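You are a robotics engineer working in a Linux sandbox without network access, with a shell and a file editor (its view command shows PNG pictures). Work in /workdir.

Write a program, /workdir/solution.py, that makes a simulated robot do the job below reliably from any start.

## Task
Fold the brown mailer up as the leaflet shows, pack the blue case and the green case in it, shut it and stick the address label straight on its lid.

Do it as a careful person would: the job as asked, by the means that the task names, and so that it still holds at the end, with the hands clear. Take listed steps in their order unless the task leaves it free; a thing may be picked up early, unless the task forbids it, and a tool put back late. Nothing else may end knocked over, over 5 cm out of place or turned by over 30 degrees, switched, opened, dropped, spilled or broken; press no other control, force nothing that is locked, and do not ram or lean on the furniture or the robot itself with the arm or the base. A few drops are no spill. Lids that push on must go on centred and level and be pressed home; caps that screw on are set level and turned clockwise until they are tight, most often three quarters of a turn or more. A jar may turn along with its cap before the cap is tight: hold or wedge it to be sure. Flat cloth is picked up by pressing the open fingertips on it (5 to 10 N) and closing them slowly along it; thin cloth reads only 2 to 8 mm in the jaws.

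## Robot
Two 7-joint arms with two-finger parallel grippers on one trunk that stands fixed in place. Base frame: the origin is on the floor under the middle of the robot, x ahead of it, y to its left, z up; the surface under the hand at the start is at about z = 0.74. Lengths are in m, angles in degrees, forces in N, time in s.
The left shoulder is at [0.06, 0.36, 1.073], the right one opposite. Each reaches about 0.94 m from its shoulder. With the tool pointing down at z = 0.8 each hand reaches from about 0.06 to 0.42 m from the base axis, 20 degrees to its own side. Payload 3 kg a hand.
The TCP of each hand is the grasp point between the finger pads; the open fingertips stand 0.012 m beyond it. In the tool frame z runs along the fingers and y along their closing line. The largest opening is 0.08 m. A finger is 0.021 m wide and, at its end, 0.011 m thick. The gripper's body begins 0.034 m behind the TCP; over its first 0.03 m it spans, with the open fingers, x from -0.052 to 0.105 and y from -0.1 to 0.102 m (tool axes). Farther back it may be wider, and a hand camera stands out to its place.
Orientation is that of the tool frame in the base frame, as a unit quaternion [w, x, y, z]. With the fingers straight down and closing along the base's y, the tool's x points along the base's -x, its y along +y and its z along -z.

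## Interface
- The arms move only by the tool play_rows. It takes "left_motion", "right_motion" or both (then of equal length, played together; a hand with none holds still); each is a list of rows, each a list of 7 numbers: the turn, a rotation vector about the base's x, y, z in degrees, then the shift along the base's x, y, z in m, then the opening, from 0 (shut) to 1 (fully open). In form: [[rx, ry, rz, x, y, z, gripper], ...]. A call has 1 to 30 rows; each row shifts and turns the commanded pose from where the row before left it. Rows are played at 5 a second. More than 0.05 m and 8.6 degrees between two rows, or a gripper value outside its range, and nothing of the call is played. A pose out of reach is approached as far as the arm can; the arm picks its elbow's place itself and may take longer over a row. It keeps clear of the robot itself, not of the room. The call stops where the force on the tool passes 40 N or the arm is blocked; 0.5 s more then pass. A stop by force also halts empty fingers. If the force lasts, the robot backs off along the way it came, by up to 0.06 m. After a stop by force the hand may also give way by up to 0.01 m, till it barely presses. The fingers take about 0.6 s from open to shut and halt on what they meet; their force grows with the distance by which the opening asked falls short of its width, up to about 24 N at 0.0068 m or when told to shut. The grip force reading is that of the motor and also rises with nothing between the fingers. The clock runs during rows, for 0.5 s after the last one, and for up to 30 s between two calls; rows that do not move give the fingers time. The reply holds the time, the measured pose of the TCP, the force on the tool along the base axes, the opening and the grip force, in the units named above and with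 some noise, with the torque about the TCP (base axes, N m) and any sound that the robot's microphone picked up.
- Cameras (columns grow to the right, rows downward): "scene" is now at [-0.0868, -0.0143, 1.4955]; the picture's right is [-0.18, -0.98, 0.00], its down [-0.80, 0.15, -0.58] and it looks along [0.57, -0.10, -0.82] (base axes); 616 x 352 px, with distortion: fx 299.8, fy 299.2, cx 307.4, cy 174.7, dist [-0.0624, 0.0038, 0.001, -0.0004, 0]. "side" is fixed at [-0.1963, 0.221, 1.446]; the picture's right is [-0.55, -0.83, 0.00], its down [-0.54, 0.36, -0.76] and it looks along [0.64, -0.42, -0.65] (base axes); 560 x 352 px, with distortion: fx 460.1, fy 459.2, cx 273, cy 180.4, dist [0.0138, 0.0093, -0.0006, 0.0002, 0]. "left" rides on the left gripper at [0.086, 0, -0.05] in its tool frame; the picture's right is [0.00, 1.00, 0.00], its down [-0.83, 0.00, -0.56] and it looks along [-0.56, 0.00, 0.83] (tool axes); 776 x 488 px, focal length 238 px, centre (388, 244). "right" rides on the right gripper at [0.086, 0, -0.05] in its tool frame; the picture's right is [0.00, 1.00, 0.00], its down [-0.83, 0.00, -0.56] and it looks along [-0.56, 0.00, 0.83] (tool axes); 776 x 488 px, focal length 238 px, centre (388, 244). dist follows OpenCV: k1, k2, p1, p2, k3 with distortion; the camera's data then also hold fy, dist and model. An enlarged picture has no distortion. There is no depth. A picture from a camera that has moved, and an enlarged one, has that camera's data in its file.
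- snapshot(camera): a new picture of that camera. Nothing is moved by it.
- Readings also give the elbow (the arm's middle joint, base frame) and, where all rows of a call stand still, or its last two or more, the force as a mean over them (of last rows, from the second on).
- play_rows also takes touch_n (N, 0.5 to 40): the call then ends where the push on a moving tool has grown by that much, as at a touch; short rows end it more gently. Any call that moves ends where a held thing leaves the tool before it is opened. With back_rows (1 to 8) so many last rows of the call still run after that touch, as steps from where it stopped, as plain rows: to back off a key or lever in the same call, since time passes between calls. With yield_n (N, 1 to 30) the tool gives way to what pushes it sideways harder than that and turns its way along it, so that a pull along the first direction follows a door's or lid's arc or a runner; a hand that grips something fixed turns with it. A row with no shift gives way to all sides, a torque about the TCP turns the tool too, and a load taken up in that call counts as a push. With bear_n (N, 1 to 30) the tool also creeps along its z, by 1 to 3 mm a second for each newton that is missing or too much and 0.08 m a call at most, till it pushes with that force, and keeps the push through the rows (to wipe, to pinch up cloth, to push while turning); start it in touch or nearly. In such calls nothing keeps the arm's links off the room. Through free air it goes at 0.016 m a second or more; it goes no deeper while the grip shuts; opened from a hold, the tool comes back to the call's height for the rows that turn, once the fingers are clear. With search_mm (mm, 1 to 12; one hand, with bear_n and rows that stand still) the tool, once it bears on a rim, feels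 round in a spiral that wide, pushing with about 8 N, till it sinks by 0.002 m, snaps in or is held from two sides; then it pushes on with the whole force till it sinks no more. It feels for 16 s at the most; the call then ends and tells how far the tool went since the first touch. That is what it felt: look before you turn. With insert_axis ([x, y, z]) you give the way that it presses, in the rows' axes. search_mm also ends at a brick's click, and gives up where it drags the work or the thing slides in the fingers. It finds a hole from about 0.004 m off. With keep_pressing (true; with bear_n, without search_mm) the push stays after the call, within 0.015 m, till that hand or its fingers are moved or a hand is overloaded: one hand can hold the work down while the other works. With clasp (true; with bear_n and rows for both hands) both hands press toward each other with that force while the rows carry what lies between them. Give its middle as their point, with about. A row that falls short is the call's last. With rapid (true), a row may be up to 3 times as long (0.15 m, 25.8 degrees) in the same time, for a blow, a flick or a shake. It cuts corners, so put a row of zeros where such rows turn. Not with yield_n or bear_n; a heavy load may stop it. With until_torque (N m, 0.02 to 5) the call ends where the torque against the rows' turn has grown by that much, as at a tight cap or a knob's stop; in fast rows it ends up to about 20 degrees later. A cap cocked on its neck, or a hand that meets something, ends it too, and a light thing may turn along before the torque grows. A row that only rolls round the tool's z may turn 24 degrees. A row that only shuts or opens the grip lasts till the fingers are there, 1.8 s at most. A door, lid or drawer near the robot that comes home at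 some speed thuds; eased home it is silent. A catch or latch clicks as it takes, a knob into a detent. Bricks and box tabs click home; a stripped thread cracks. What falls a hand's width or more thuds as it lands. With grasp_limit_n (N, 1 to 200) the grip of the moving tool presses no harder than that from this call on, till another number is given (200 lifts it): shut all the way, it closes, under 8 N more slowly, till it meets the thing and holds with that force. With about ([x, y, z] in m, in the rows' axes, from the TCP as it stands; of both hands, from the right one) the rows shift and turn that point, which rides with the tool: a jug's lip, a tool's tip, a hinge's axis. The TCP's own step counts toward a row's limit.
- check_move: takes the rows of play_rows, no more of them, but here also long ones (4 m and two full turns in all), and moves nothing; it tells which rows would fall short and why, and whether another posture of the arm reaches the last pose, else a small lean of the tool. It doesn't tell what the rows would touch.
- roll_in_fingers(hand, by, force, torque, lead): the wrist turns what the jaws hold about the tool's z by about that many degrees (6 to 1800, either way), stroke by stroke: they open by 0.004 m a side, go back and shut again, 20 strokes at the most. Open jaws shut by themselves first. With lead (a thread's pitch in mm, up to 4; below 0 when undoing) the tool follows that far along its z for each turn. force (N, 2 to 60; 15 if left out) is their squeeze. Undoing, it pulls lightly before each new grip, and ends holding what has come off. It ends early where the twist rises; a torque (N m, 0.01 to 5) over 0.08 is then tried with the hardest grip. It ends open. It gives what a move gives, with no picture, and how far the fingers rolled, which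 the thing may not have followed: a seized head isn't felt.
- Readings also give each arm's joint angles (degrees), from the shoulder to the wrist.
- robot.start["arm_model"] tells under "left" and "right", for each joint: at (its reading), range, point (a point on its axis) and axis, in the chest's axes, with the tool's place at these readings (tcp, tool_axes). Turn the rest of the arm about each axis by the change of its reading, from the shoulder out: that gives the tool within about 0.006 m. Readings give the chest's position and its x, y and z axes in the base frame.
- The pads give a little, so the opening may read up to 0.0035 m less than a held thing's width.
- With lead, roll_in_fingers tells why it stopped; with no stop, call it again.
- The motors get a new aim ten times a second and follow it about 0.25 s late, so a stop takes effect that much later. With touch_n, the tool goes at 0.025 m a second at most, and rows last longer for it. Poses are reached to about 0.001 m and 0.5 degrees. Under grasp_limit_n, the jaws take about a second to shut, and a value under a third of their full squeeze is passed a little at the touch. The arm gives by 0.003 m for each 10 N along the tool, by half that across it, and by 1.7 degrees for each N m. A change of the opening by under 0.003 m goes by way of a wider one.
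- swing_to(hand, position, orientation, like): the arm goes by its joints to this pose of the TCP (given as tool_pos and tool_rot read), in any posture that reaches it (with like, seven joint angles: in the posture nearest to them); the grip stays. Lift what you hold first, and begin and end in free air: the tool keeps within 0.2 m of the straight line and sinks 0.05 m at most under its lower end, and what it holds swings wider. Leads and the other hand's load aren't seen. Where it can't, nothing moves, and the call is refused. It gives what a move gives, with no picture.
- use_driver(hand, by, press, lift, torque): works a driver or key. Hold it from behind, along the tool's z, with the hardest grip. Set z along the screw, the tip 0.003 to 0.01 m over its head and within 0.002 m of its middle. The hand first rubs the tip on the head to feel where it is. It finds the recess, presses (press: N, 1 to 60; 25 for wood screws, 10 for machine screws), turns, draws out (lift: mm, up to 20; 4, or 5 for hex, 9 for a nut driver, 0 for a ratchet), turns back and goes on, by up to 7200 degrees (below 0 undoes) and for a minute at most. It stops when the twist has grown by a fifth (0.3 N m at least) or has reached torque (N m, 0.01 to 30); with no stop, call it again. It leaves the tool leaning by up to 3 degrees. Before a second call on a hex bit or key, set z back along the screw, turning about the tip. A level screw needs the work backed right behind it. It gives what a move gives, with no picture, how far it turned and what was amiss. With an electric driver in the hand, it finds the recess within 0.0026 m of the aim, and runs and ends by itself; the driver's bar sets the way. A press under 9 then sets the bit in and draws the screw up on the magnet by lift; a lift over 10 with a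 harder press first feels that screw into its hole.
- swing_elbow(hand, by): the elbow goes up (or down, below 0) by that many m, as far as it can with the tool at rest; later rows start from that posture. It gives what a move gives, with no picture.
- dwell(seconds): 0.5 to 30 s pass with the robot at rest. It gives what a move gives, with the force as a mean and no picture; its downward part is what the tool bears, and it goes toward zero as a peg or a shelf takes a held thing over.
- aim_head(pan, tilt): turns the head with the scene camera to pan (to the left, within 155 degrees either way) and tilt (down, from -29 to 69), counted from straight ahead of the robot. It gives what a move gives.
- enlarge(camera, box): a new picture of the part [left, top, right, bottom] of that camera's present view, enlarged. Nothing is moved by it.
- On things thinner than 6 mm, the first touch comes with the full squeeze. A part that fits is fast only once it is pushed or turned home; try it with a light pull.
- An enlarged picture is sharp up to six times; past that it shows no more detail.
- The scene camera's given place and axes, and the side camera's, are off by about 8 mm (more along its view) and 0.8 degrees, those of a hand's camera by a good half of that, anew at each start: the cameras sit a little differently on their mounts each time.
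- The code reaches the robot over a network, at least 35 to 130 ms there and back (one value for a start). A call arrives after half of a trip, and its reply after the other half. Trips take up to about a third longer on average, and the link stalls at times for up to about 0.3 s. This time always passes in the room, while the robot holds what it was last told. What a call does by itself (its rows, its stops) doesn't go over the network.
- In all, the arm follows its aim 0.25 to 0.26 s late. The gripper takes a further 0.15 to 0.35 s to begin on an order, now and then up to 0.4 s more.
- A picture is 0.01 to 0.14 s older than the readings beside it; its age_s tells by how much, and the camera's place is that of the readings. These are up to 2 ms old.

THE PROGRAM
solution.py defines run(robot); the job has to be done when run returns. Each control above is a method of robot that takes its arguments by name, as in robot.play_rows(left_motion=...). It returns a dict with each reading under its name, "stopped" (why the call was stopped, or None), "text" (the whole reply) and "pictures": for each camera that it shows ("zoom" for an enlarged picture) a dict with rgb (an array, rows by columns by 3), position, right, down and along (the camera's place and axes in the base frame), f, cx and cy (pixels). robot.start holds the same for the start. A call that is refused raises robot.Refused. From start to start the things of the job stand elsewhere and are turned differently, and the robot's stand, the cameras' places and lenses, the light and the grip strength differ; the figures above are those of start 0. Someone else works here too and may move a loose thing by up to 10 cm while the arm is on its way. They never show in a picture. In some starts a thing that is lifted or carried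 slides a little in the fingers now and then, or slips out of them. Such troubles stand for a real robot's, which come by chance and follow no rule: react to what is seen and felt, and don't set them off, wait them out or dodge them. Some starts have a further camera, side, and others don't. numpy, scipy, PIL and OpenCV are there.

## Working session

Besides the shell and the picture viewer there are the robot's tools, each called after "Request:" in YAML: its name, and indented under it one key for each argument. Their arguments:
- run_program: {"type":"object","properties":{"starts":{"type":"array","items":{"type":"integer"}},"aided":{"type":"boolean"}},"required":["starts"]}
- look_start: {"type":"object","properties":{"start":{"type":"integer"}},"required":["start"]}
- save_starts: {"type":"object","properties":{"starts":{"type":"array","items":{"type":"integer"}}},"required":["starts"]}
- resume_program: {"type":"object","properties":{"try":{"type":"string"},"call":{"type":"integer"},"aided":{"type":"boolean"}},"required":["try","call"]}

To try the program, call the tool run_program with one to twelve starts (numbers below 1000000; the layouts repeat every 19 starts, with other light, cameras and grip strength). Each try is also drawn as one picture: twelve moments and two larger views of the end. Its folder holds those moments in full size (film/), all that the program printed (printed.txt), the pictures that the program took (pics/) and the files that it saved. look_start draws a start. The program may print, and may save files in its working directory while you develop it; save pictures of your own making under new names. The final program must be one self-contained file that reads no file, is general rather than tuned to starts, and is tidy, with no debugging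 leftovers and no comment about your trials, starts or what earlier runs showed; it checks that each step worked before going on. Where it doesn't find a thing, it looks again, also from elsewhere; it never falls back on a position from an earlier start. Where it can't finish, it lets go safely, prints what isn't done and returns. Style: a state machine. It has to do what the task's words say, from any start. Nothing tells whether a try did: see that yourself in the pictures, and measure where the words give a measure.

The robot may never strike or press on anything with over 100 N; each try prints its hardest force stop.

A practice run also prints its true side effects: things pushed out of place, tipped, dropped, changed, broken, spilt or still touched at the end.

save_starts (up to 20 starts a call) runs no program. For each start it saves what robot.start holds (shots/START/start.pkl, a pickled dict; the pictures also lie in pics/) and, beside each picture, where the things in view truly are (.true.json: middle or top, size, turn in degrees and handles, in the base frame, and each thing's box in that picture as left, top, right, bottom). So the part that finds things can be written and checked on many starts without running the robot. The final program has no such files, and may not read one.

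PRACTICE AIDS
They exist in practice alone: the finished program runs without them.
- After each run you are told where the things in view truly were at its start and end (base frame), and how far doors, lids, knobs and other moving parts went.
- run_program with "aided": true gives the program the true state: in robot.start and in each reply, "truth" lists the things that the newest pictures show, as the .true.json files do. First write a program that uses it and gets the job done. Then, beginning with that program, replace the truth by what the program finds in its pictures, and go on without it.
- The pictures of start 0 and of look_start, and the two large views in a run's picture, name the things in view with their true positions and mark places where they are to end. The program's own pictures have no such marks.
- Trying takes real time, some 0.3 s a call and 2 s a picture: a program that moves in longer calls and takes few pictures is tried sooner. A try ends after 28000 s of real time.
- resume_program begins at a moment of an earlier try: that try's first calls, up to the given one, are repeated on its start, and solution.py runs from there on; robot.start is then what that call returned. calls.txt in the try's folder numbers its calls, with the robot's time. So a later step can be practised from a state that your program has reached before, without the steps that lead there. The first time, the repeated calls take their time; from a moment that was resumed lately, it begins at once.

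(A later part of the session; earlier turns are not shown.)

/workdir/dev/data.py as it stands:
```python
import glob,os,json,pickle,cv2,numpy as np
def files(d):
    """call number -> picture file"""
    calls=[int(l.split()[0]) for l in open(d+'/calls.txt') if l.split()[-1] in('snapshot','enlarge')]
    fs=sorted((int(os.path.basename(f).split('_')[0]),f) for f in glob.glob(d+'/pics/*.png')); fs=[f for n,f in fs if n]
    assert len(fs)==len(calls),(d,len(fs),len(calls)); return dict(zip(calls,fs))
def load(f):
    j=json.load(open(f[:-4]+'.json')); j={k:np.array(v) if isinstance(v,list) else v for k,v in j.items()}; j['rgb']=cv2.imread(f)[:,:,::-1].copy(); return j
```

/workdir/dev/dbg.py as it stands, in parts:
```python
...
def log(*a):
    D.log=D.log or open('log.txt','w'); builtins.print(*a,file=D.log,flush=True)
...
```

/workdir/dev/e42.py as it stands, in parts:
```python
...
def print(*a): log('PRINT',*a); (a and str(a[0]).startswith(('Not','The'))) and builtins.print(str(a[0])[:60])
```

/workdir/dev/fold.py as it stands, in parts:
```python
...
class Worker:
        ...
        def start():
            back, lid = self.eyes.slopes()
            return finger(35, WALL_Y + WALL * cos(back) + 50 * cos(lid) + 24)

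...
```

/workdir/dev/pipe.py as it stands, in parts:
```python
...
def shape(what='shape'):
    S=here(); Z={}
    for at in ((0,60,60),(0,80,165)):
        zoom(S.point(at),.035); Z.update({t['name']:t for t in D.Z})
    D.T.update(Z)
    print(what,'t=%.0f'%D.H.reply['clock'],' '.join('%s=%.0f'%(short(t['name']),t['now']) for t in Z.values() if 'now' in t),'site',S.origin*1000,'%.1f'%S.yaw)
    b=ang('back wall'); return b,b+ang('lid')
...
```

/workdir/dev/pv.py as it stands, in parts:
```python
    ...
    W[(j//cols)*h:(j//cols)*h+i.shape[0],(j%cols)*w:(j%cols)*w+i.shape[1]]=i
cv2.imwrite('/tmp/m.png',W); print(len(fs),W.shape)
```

View /tmp/m1.png

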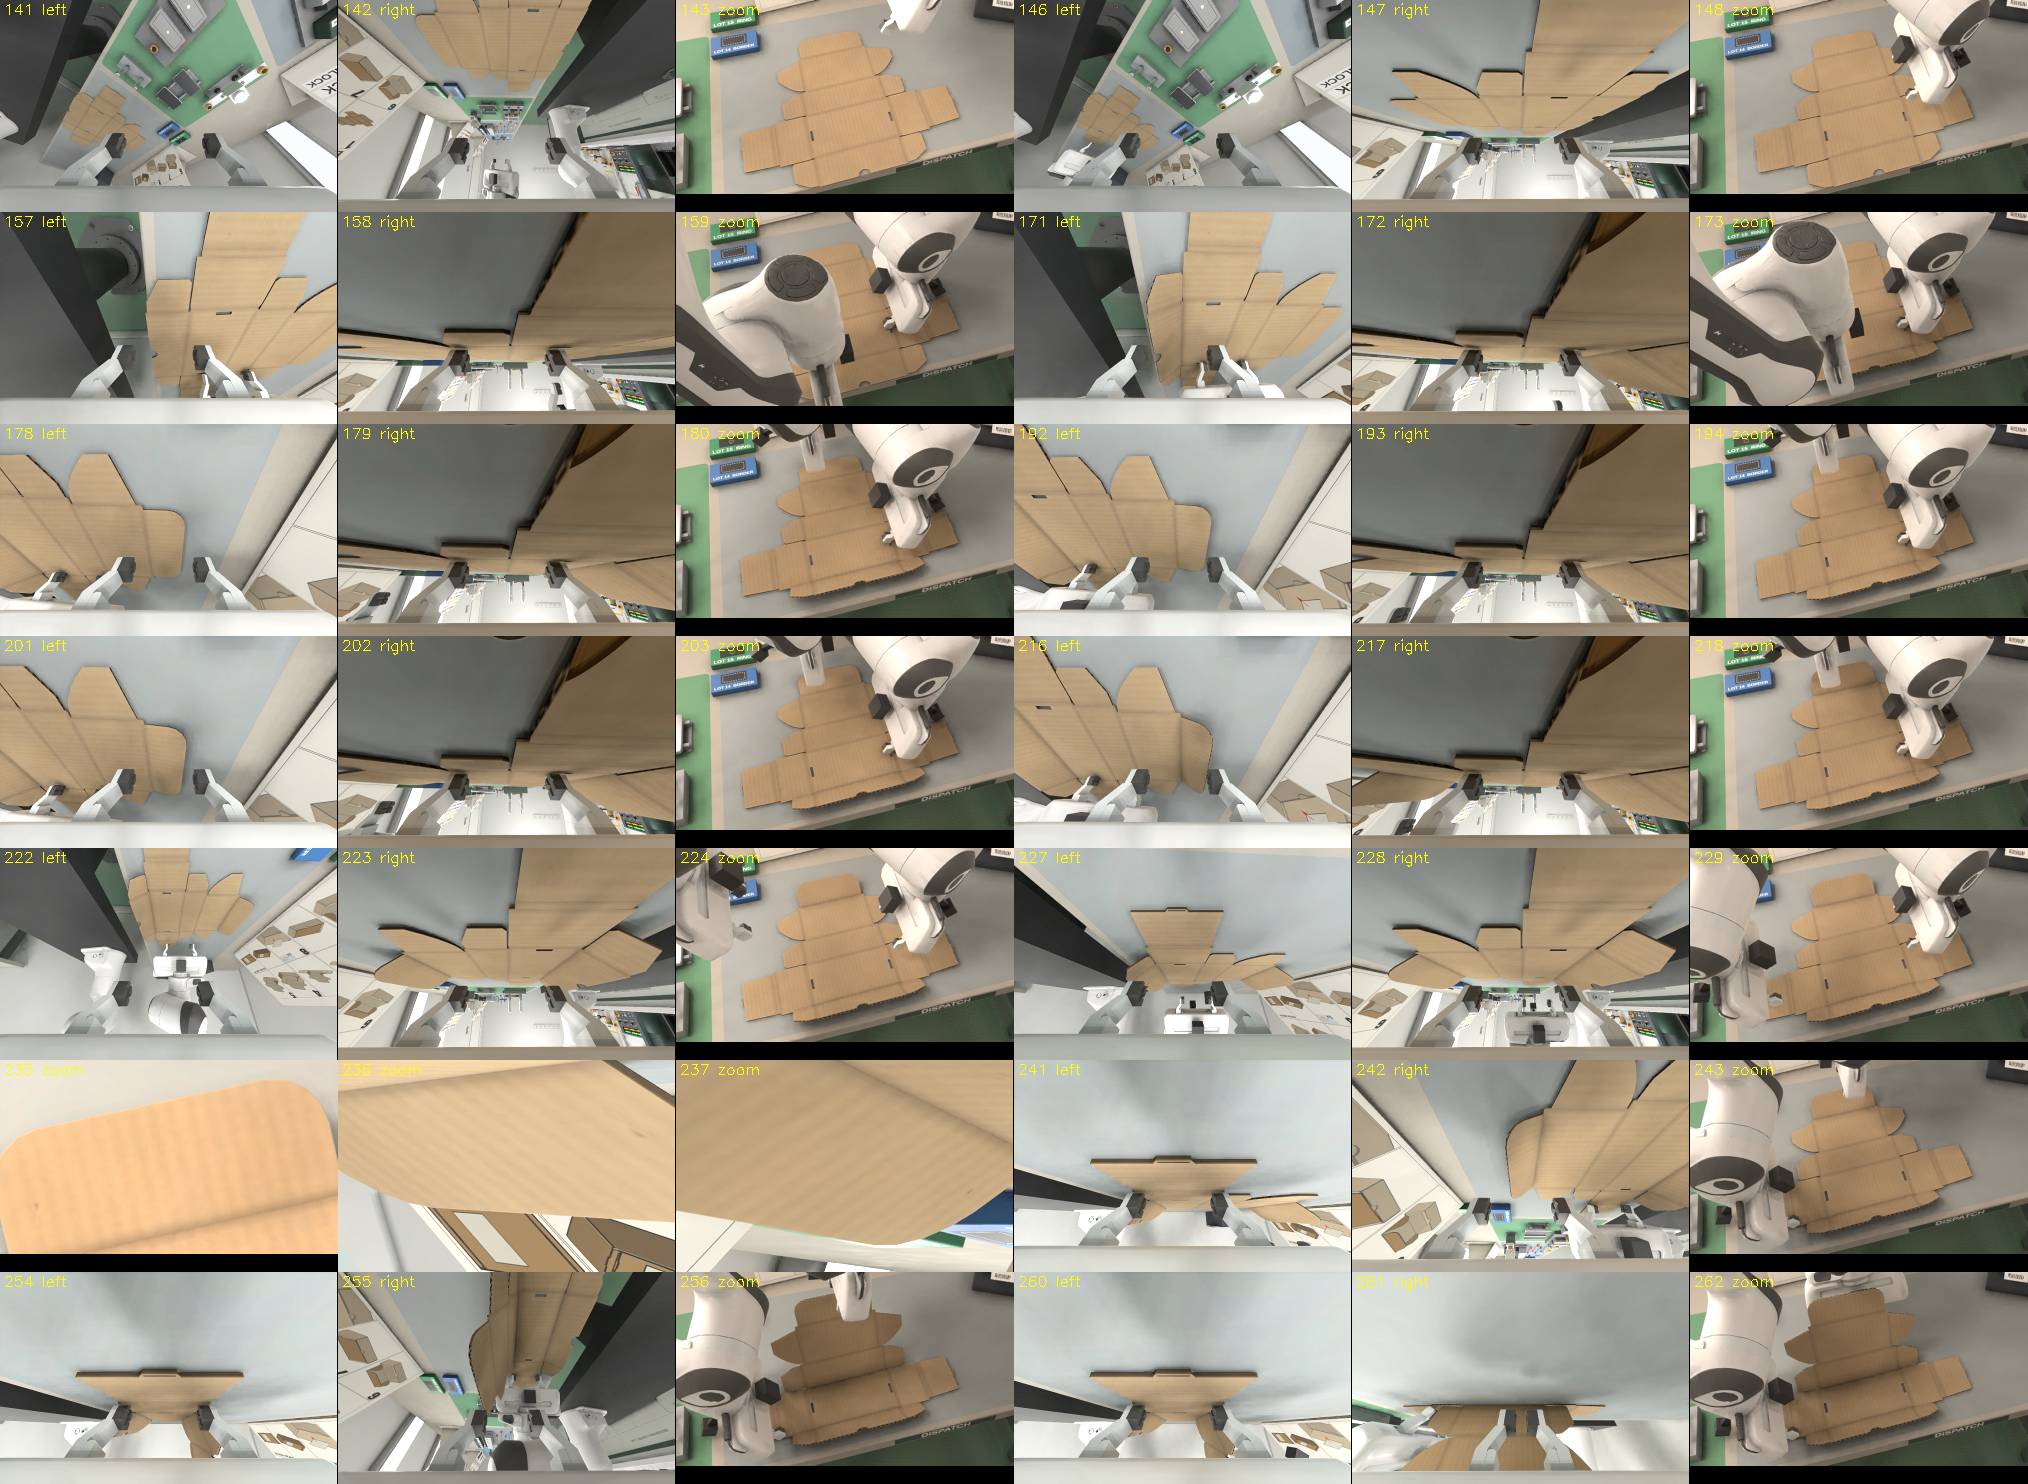

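```bash
cd /workdir/dev; python - <<'E'
import pickle,cv2,numpy as np
from data import *
d='../data/065_start9'
L=pickle.load(open(d+'/looks.pkl','rb'))['looks']; F=files(d)
def mont(idx,out):
    T=[]
    for i in idx:
        for n,c in L[i]['pics'][:3]:
            im=cv2.imread(F[n]); k=min(335/im.shape[1],212/im.shape[0]); im=cv2.resize(im,None,fx=k,fy=k,interpolation=cv2.INTER_AREA); t=np.zeros((212,335,3),'u1'); t[:im.shape[0],:im.shape[1]]=im
            cv2.putText(t,'%d %s'%(i,L[i]['by']),(3,14),0,.5,(0,255,255),1); T.append(t)
    while len(T)%6: T.append(T[0]*0)
    cv2.imwrite(out,np.vstack([np.hstack(T[i:i+6]) for i in range(0,len(T),6)]))
mont([43,44,45,46,48,50,52,58,59,62,64,65,71,72],'/tmp/m1.png')
mont([79,80,81,83,84,85,87,88,89,90,91,95,96,97],'/tmp/m2.png')
E
```

```text
Traceback (most recent call last):
  File "<stdin>", line 14, in <module>
  File "<stdin>", line 9, in mont
KeyError: 794
```

View /tmp/m1.png

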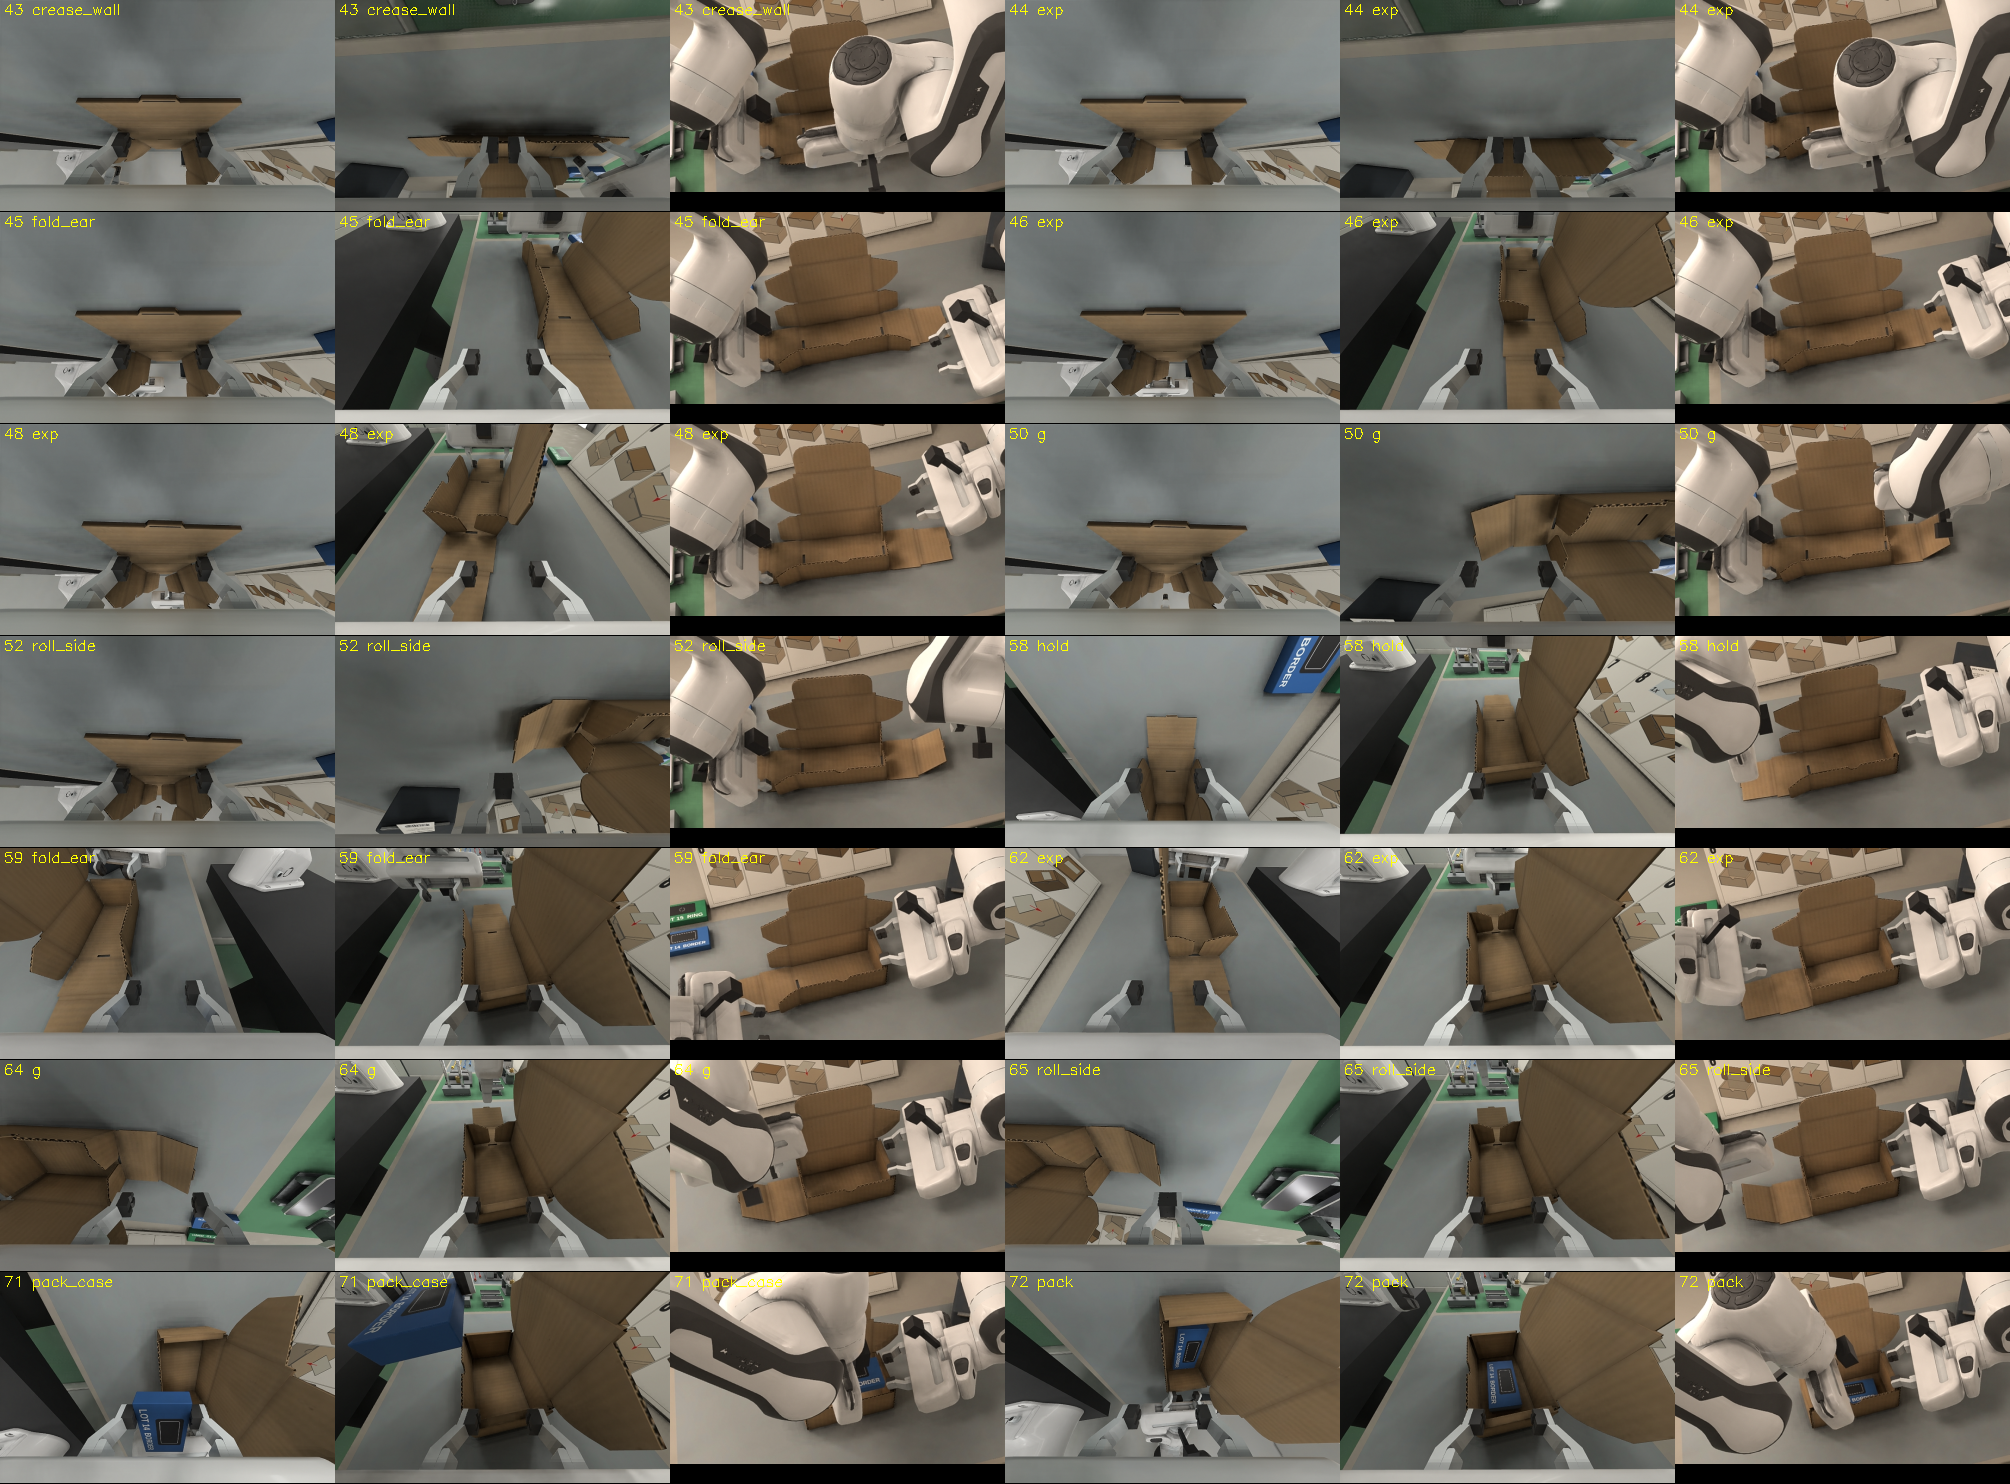

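View /tmp/m2.png

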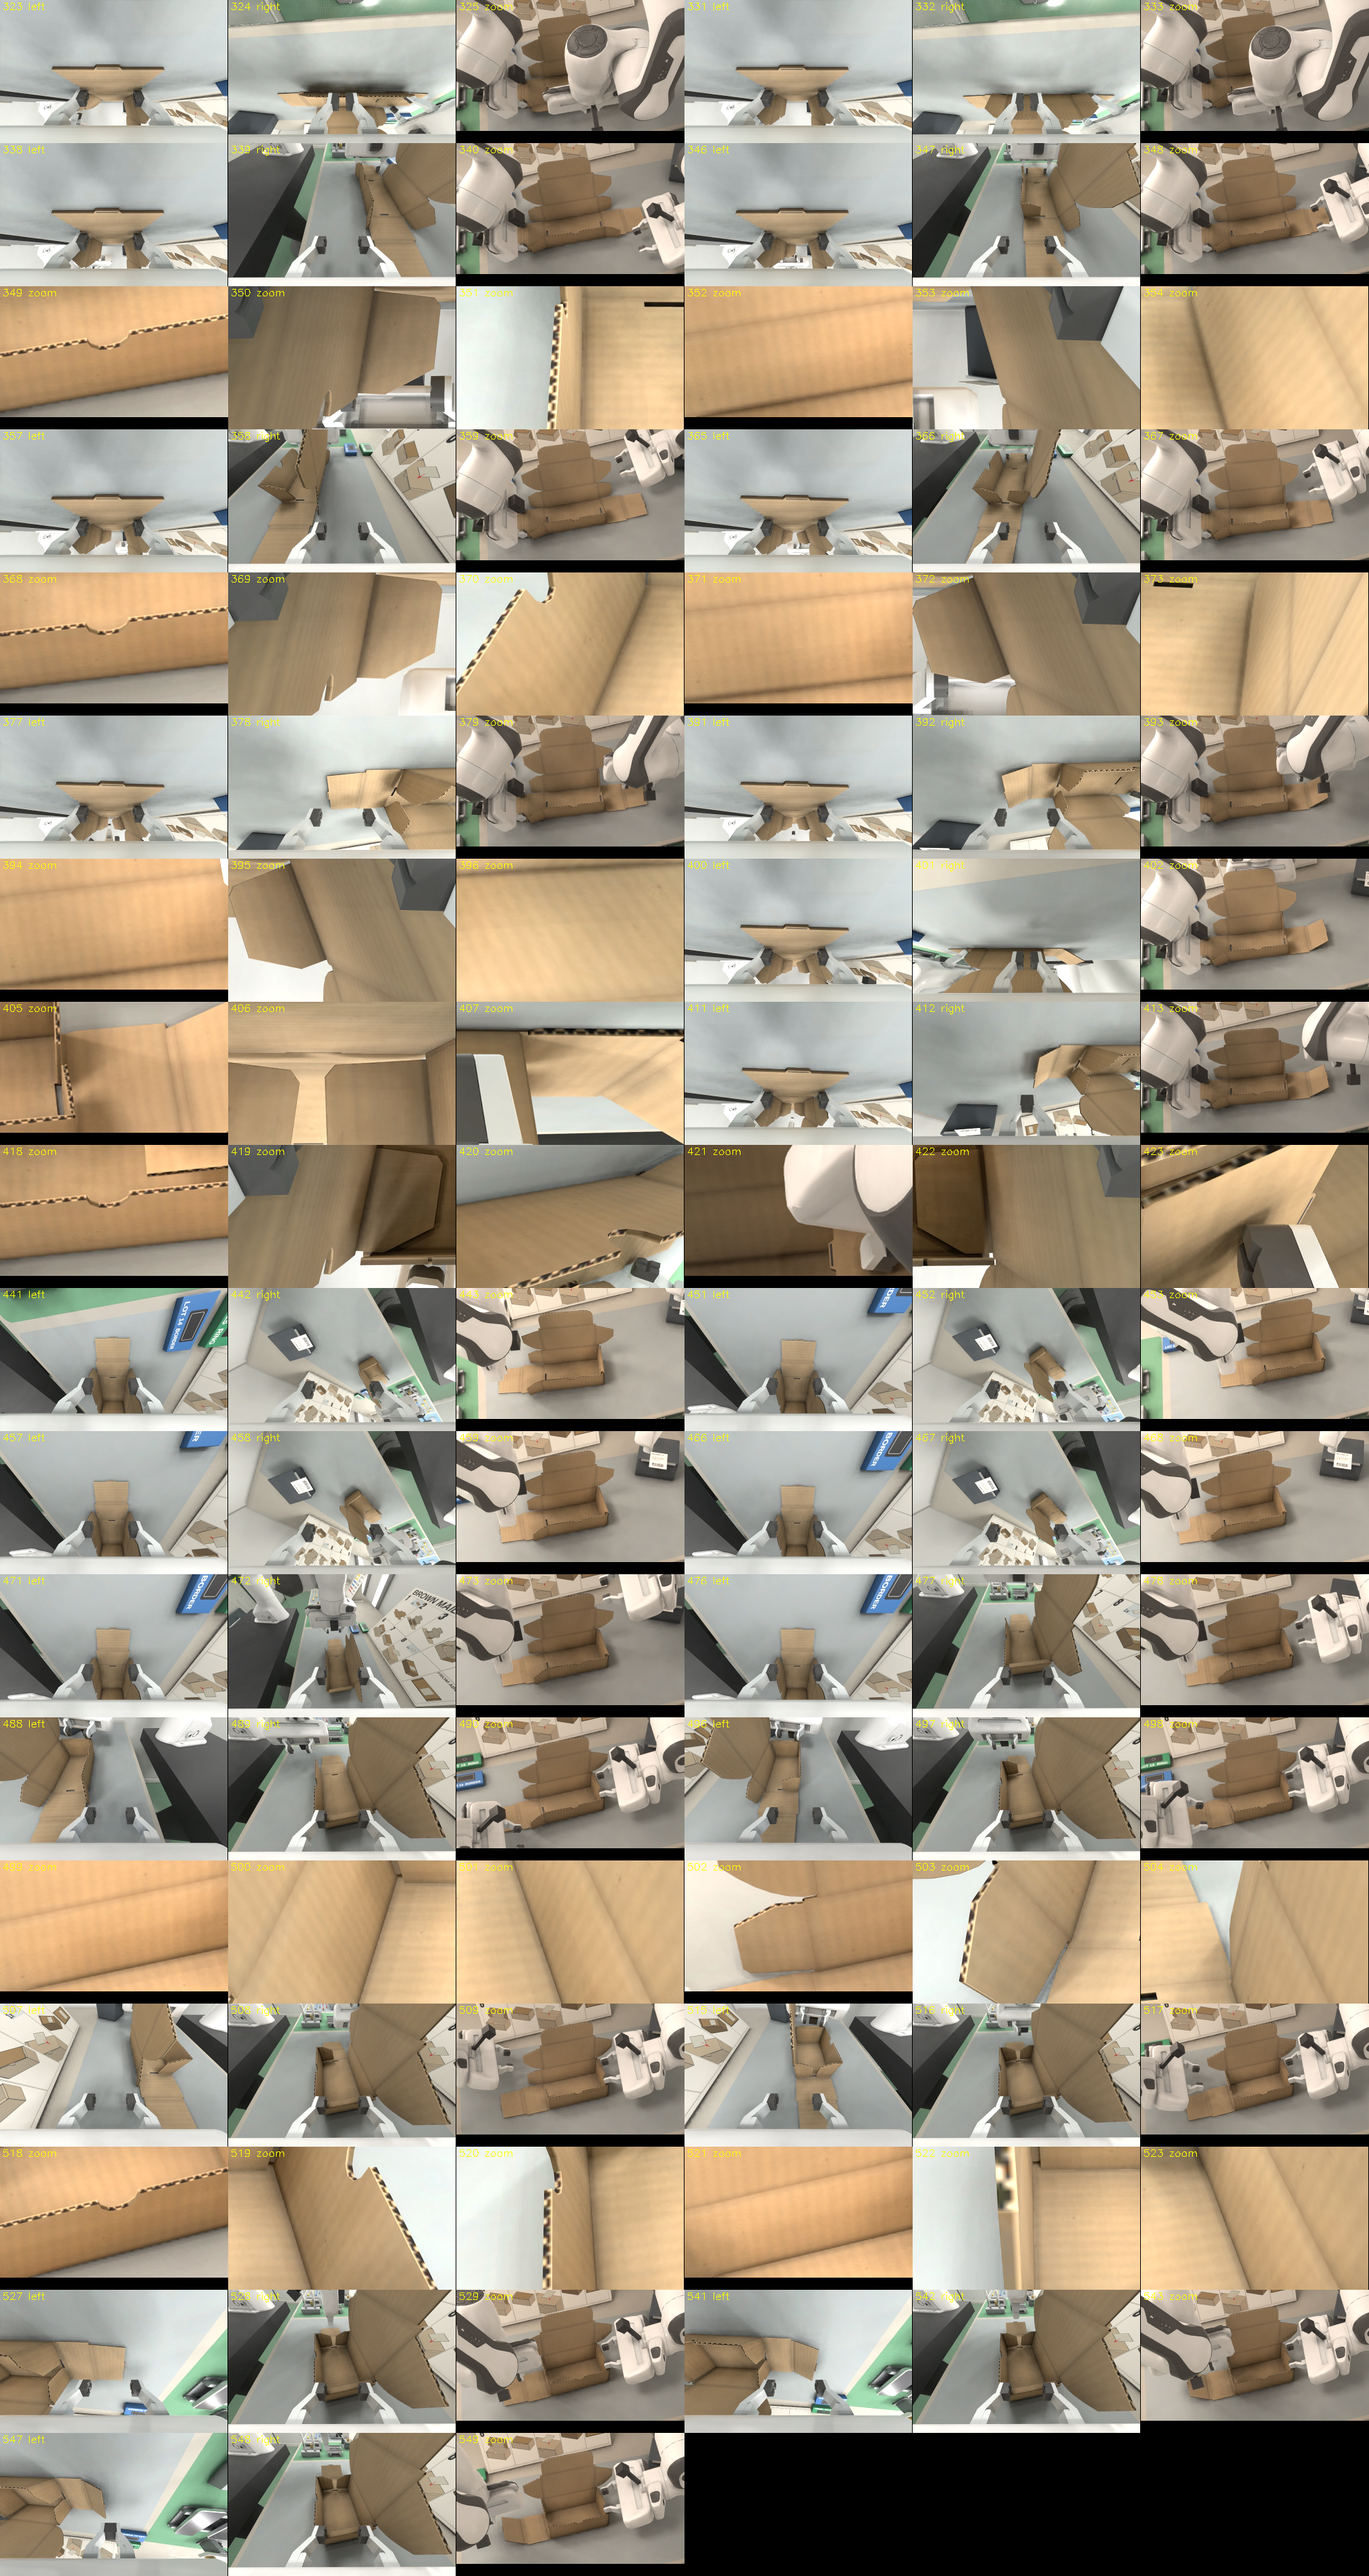

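```bash
cd /workdir/dev; cat >> data.py <<'E'
def looks(d):
    """the recorded looks, each with its picture files"""
    L=pickle.load(open(d+'/looks.pkl','rb')); F=files(d)
    refused=[int(l.split()[0]) for l in open(d+'/log.txt') if 'REFUSED' in l]
    listed=sum(1 for _ in open(d+'/calls.txt'))
    for l in L['looks']:
        l['files']=[]
        for n,c in l['pics']:
            for m in (n,n-sum(r<n for r in refused)):
                if m in F and F[m].endswith(c+'.png'): break
            l['files'].append(F.get(m))
        n=l['pics'][0][0] if l['pics'] else 0; k=sum(r<n for r in refused)
        if k: l['files']=[F.get(n-k) for n,c in l['pics']]
    return L
E
cat > mo.py <<'E'
import sys,cv2,numpy as np
from data import *
d='../data/'+sys.argv[1]; L=looks(d)['looks']; T=[]
for i in eval(sys.argv[2]):
    for f in (L[i]['files']+[None])[:3]:
        t=np.zeros((212,335,3),'u1')
        if f:
            im=cv2.imread(f); k=min(335/im.shape[1],212/im.shape[0]); im=cv2.resize(im,None,fx=k,fy=k,interpolation=cv2.INTER_AREA); t[:im.shape[0],:im.shape[1]]=im
        cv2.putText(t,'%d %s'%(i,L[i]['by']),(3,14),0,.5,(0,255,255),1); T.append(t)
while len(T)%6: T.append(T[0]*0)
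cv2.imwrite('/tmp/m.png',np.vstack([np.hstack(T[i:i+6]) for i in range(0,len(T),6)]))
E
python - <<'E'
from data import *
import glob
for d in sorted(glob.glob('../data/*')):
    L=looks(d)['looks']; bad=sum(1 for l in L for f,(n,c) in zip(l['files'],l['pics']) if not f or not f.endswith(c+'.png'))
    print(d,len(L),bad,L[-1]['state'])
E
python mo.py 065_start9 "[5,70,79,80,81,84,85,88,89,90,91,92,93,94,96,97]"
```

```text
../data/064_start11 54 0 RIGHT_WALL
../data/064_start13 103 0 PRESS
../data/064_start16 46 0 RIGHT_FLAP
../data/064_start2 57 0 RIGHT_WALL
../data/064_start4 29 0 FRONT_FLAP
../data/064_start6 42 0 RIGHT_FLAP
../data/064_start8 42 0 RIGHT_FLAP
../data/064_start9 31 0 FRONT_FLAP
../data/065_start0 39 0 TUCK_FLAP
../data/065_start11 73 0 LEFT_FLAP
../data/065_start14 28 0 TUCK_FLAP
../data/065_start16 108 0 PRESS
../data/065_start2 75 0 LEFT_WALL
../data/065_start4 38 0 FRONT_FLAP
../data/065_start5 65 0 RIGHT_WALL
../data/065_start6 93 0 SHUT
../data/065_start8 96 0 PACK
../data/065_start9 98 0 PRESS
```

View /tmp/m.png

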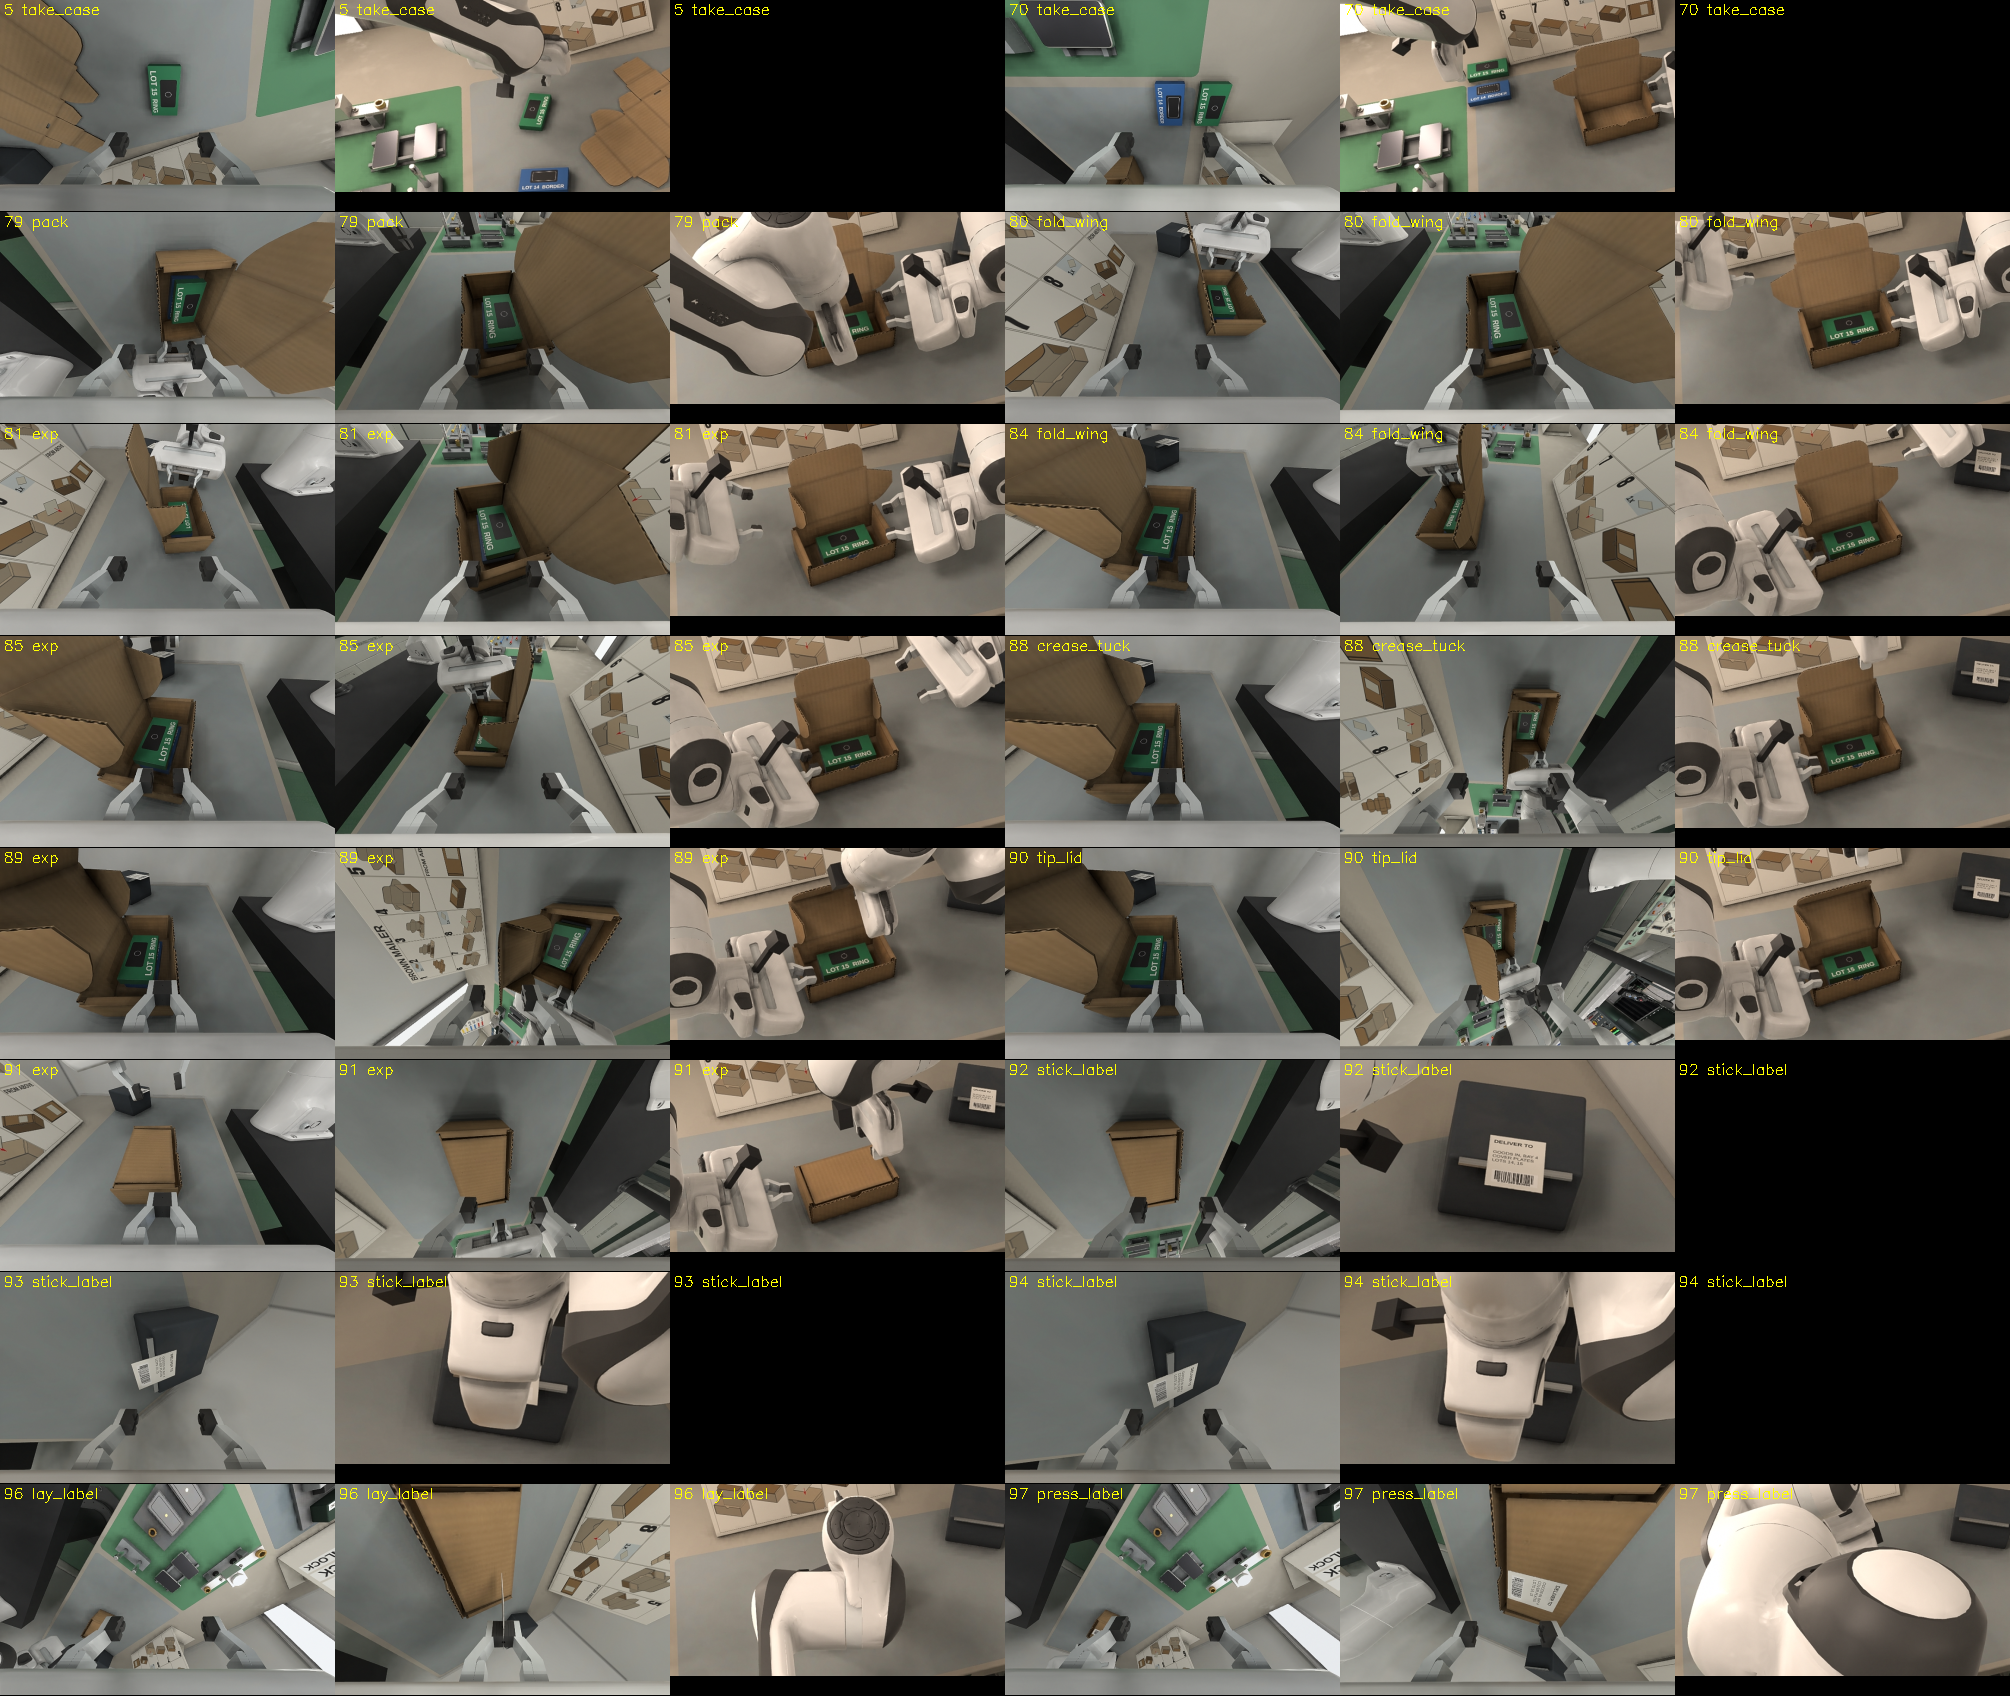

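```bash
cd /workdir/dev; grep -n -A14 "^P *=" mock.py | cut -c1-260 | head -30; python - <<'E'
from data import *
L=looks('../data/065_start9')['looks']
for i in (0,13,92):
    for f in L[i]['files']:
        p=load(f); print(f,p['rgb'].shape,{k:v for k,v in p.items() if k!='rgb'})
print(L[13]['reply'].keys())
import pickle
for s in range(19):
    st=pickle.load(open(f'../shots/{s}/start.pkl','rb')); print(s,{k:(v['rgb'].shape[:2],round(v['f'])) for k,v in st['pictures'].items()},st['head pan, tilt'],np.round(st['pictures']['scene']['position'],2),np.round(st['chest position'],2))
E
```

```text
8:P={}  # name: parent, pivot, axis, polys, crease length
9-P['base']=(None,None,None,[rect(-74.5,74.5,-45.6,45.6)]+[[(s*x,y) for x,y in q] for s in(1,-1) for q in(rect(74.5,83.2,11,45.6),rect(74.5,83.2,-45.6,-11),rect(79.5,83.2,-11,11))],0)
10-P['fw']=('base',(0,-45.6),(-1,0),[rect(-80,-11,-103.5,-45.6),rect(11,80,-103.5,-45.6),rect(-11,11,-93,-45.6)],160)
11-P['bw']=('base',(0,45.6),(1,0),[rect(-80,80,45.6,103.6)],160)
12-P['lid']=('bw',(0,103.6),(1,0),[rect(-72,72,103.6,191.2)],144)
13-P['tuck']=('lid',(0,191.2),(1,0),[[(-67.5,191.2),(67.5,191.2)]+arc(47.5,222,20,0,90)+arc(-47.5,222,20,90,180)],135)
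14-for s,n in((1,'r'),(-1,'l')):
15-    m=lambda q:[(s*x,y) for x,y in q]
16-    ear=[(80,49),(121,49),(121,86),(97,101.5),(80,101.5)]
17-    P[n+'fe']=('fw',(s*80,-75),(0,-s),[m([(x,-y) for x,y in ear])],52)
18-    P[n+'be']=('bw',(s*80,75),(0,-s),[m(ear)],52)
19-    P[n+'ow']=('base',(s*83.2,0),(0,-s),[m(rect(83.2,141.3,-46.5,46.5))],91)
20-    P[n+'wt']=(n+'ow',(s*141.3,0),(0,-s),[m(rect(141.3,148,-42.5,42.5))],85)
21-    P[n+'iw']=(n+'wt',(s*148,0),(0,-s),[m([(148,-42.3),(204.5,-39.5),(204.5,39.5),(148,42.3)]),m(rect(204.5,207.5,-9,9))],85)
22-    P[n+'w']=('lid',(s*72,145),(0,-s),[m([(72,106),(88,111),(103,121),(114,132),(121,143),(121,167),(72,184)])],78)
../data/065_start9/pics/006_left.png (488, 776, 3) {'position': array([0.3686, 0.4026, 1.0717]), 'right': array([ 0.7071,  0.7071, -0.0037]), 'down': array([ 0.5852, -0.5822,  0.5644]), 'along': array([ 0.397 , -0.4013, -0.8254]), 'f': 237.6, 'cx': 388.0, 'cy': 244.0, 'age_s': 0.02}
../data/065_start9/pics/007_right.png (488, 776, 3) {'position': array([ 0.3707, -0.4009,  1.0724]), 'right': array([-7.101e-01,  7.041e-01,  2.000e-04]), 'down': array([0.5804, 0.5851, 0.5664]), 'along': array([ 0.3986,  0.4023, -0.8241]), 'f': 237.6, 'cx': 388.0, 'cy': 244.0, 'age_s': 0.021}
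../data/065_start9/pics/008_scene.png (352, 616, 3) {'position': array([-0.0867, -0.0216,  1.4976]), 'right': array([-0.2691, -0.9631,  0.    ]), 'down': array([-0.7708,  0.2153, -0.5996]), 'along': array([ 0.5775, -0.1613, -0.8003]), 'f': 304.8, 'cx': 307.4, 'cy': 174.7, 'fy': 304.2, 'dist': array([-0.0624,  0.0038,  0.001 , -0.0004,  0.    ]), 'model': 'radial', 'age_s': 0.018}
../data/065_start9/pics/067_left.png (488, 776, 3) {'position': array([0.3683, 0.4015, 1.072 ]), 'right': array([0.706 , 0.7082, 0.0025]), 'down': array([ 0.5837, -0.5839,  0.5643]), 'along': array([ 0.4011, -0.3969, -0.8255]), 'f': 237.6, 'cx': 388.0, 'cy': 244.0, 'age_s': 0.048}
../data/065_start9/pics/068_right.png (488, 776, 3) {'position': array([ 0.3706, -0.4011,  1.0723]), 'right': array([-7.093e-01,  7.049e-01,  5.000e-04]), 'down': array([0.5812, 0.5844, 0.5664]), 'along': array([ 0.3989,  0.402 , -0.8241]), 'f': 237.6, 'cx': 388.0, 'cy': 244.0, 'age_s': 0.039}
../data/065_start9/pics/069_zoom.png (353, 616, 3) {'position': array([-0.0868, -0.0216,  1.4976]), 'right': array([-0.269 , -0.9631,  0.    ]), 'down': array([-0.7708,  0.2153, -0.5997]), 'along': array([ 0.5776, -0.1613, -0.8003]), 'f': 861.1, 'cx': 223.2, 'cy': 210.5, 'age_s': 0.026}
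../data/065_start9/pics/813_right.png (488, 776, 3) {'position': array([ 0.4552, -0.2548,  0.9403]), 'right': array([-0.9735, -0.1066,  0.2024]), 'down': array([0.025 , 0.8301, 0.5571]), 'along': array([-0.2275,  0.5473, -0.8054]), 'f': 237.6, 'cx': 388.0, 'cy': 244.0, 'age_s': 0.027}
../data/065_start9/pics/814_zoom.png (353, 616, 3) {'position': array([-0.0867, -0.0216,  1.4976]), 'right': array([-0.269 , -0.9631,  0.    ]), 'down': array([-0.7708,  0.2153, -0.5996]), 'along': array([ 0.5775, -0.1613, -0.8003]), 'f': 1980.7, 'cx': -160.0, 'cy': 527.0, 'age_s': 0.024}
dict_keys(['stopped', 'clock', 'left_tool_pos', 'left_tool_rot', 'left_force', 'left_ft_torque', 'left_gripper_width', 'left_gripper_force', 'left_joint angles', 'left_elbow', 'right_tool_pos', 'right_tool_rot', 'right_force', 'right_ft_torque', 'right_gripper_width', 'right_gripper_force', 'right_joint angles', 'right_elbow', 'chest position', 'chest axes', 'head pan, tilt'])
0 {'scene': ((352, 616), 300), 'right': ((488, 776), 238), 'left': ((488, 776), 238), 'side': ((352, 560), 460)} [-10.5, 54.6] [-0.09 -0.01  1.5 ] [-0.   -0.    1.07]
1 {'scene': ((352, 616), 274), 'right': ((488, 776), 238), 'left': ((488, 776), 238), 'side': ((352, 560), 477)} [-8.7, 49.0] [-0.08 -0.01  1.5 ] [-0.    0.    1.07]
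2 {'scene': ((352, 616), 258), 'right': ((488, 776), 238), 'left': ((488, 776), 238), 'side': ((352, 560), 409)} [-7.7, 51.6] [-0.08 -0.01  1.5 ] [-0.   -0.    1.07]
3 {'scene': ((352, 616), 319), 'right': ((488, 776), 238), 'left': ((488, 776), 238), 'side': ((352, 560), 421)} [-8.9, 50.7] [-0.08 -0.01  1.5 ] [-0.   -0.    1.07]
4 {'scene': ((352, 616), 301), 'right': ((488, 776), 238), 'left': ((488, 776), 238), 'side': ((352, 560), 362)} [2.8, 57.4] [-0.09  0.    1.49] [0.   0.   1.07]
5 {'scene': ((352, 616), 251), 'right': ((488, 776), 238), 'left': ((488, 776), 238), 'side': ((352, 560), 477)} [-18.2, 53.1] [-0.09 -0.03  1.5 ] [0.   0.   1.07]
6 {'scene': ((352, 616), 292), 'right': ((488, 776), 238), 'left': ((488, 776), 238), 'side': ((352, 560), 477)} [-3.2, 44.0] [-0.07 -0.01  1.51] [-0.    0.    1.07]
7 {'scene': ((352, 616), 314), 'right': ((488, 776), 238), 'left': ((488, 776), 238), 'side': ((352, 560), 360)} [-11.7, 48.6] [-0.08 -0.02  1.5 ] [-0.    0.    1.07]
8 {'scene': ((352, 616), 262), 'right': ((488, 776), 238), 'left': ((488, 776), 238), 'side': ((352, 560), 345)} [-10.5, 46.9] [-0.08 -0.02  1.51] [ 0.   -0.    1.07]
9 {'scene': ((352, 616), 305), 'right': ((488, 776), 238), 'left': ((488, 776), 238), 'side': ((352, 560), 404)} [-15.6, 53.2] [-0.09 -0.02  1.5 ] [-0.   -0.    1.07]
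10 {'scene': ((352, 616), 297), 'right': ((488, 776), 238), 'left': ((488, 776), 238), 'side': ((352, 560), 477)} [-4.9, 46.7] [-0.08 -0.01  1.51] [0.   0.   1.07]
11 {'scene': ((352, 616), 312), 'right': ((488, 776), 238), 'left': ((488, 776), 238), 'side': ((352, 560), 404)} [-8.3, 48.6] [-0.08 -0.01  1.5 ] [-0.   -0.    1.07]
12 {'scene': ((352, 616), 302), 'right': ((488, 776), 238), 'left': ((488, 776), 238), 'side': ((352, 560), 477)} [-5.1, 47.6] [-0.08 -0.01  1.51] [-0.   -0.    1.07]
13 {'scene': ((352, 616), 290), 'right': ((488, 776), 238), 'left': ((488, 776), 238), 'side': ((352, 560), 350)} [-14.0, 48.3] [-0.08 -0.02  1.5 ] [-0.    0.    1.07]
14 {'scene': ((352, 616), 300), 'right': ((488, 776), 238), 'left': ((488, 776), 238), 'side': ((352, 560), 443)} [-18.4, 53.8] [-0.09 -0.03  1.5 ] [ 0.   -0.    1.07]
15 {'scene': ((352, 616), 261), 'right': ((488, 776), 238), 'left': ((488, 776), 238), 'side': ((352, 560), 398)} [-17.3, 50.6] [-0.08 -0.02  1.5 ] [ 0.   -0.    1.07]
16 {'scene': ((352, 616), 250), 'right': ((488, 776), 238), 'left': ((488, 776), 238), 'side': ((352, 560), 477)} [-1.8, 48.3] [-0.08 -0.    1.5 ] [-0.   -0.    1.07]
17 {'scene': ((352, 616), 290), 'right': ((488, 776), 238), 'left': ((488, 776), 238), 'side': ((352, 560), 389)} [-11.8, 50.3] [-0.08 -0.02  1.5 ] [0.   0.   1.07]
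18 {'scene': ((352, 616), 297), 'right': ((488, 776), 238), 'left': ((488, 776), 238), 'side': ((352, 560), 363)} [-14.7, 48.9] [-0.08 -0.02  1.5 ] [ 0.   -0.    1.07]
```

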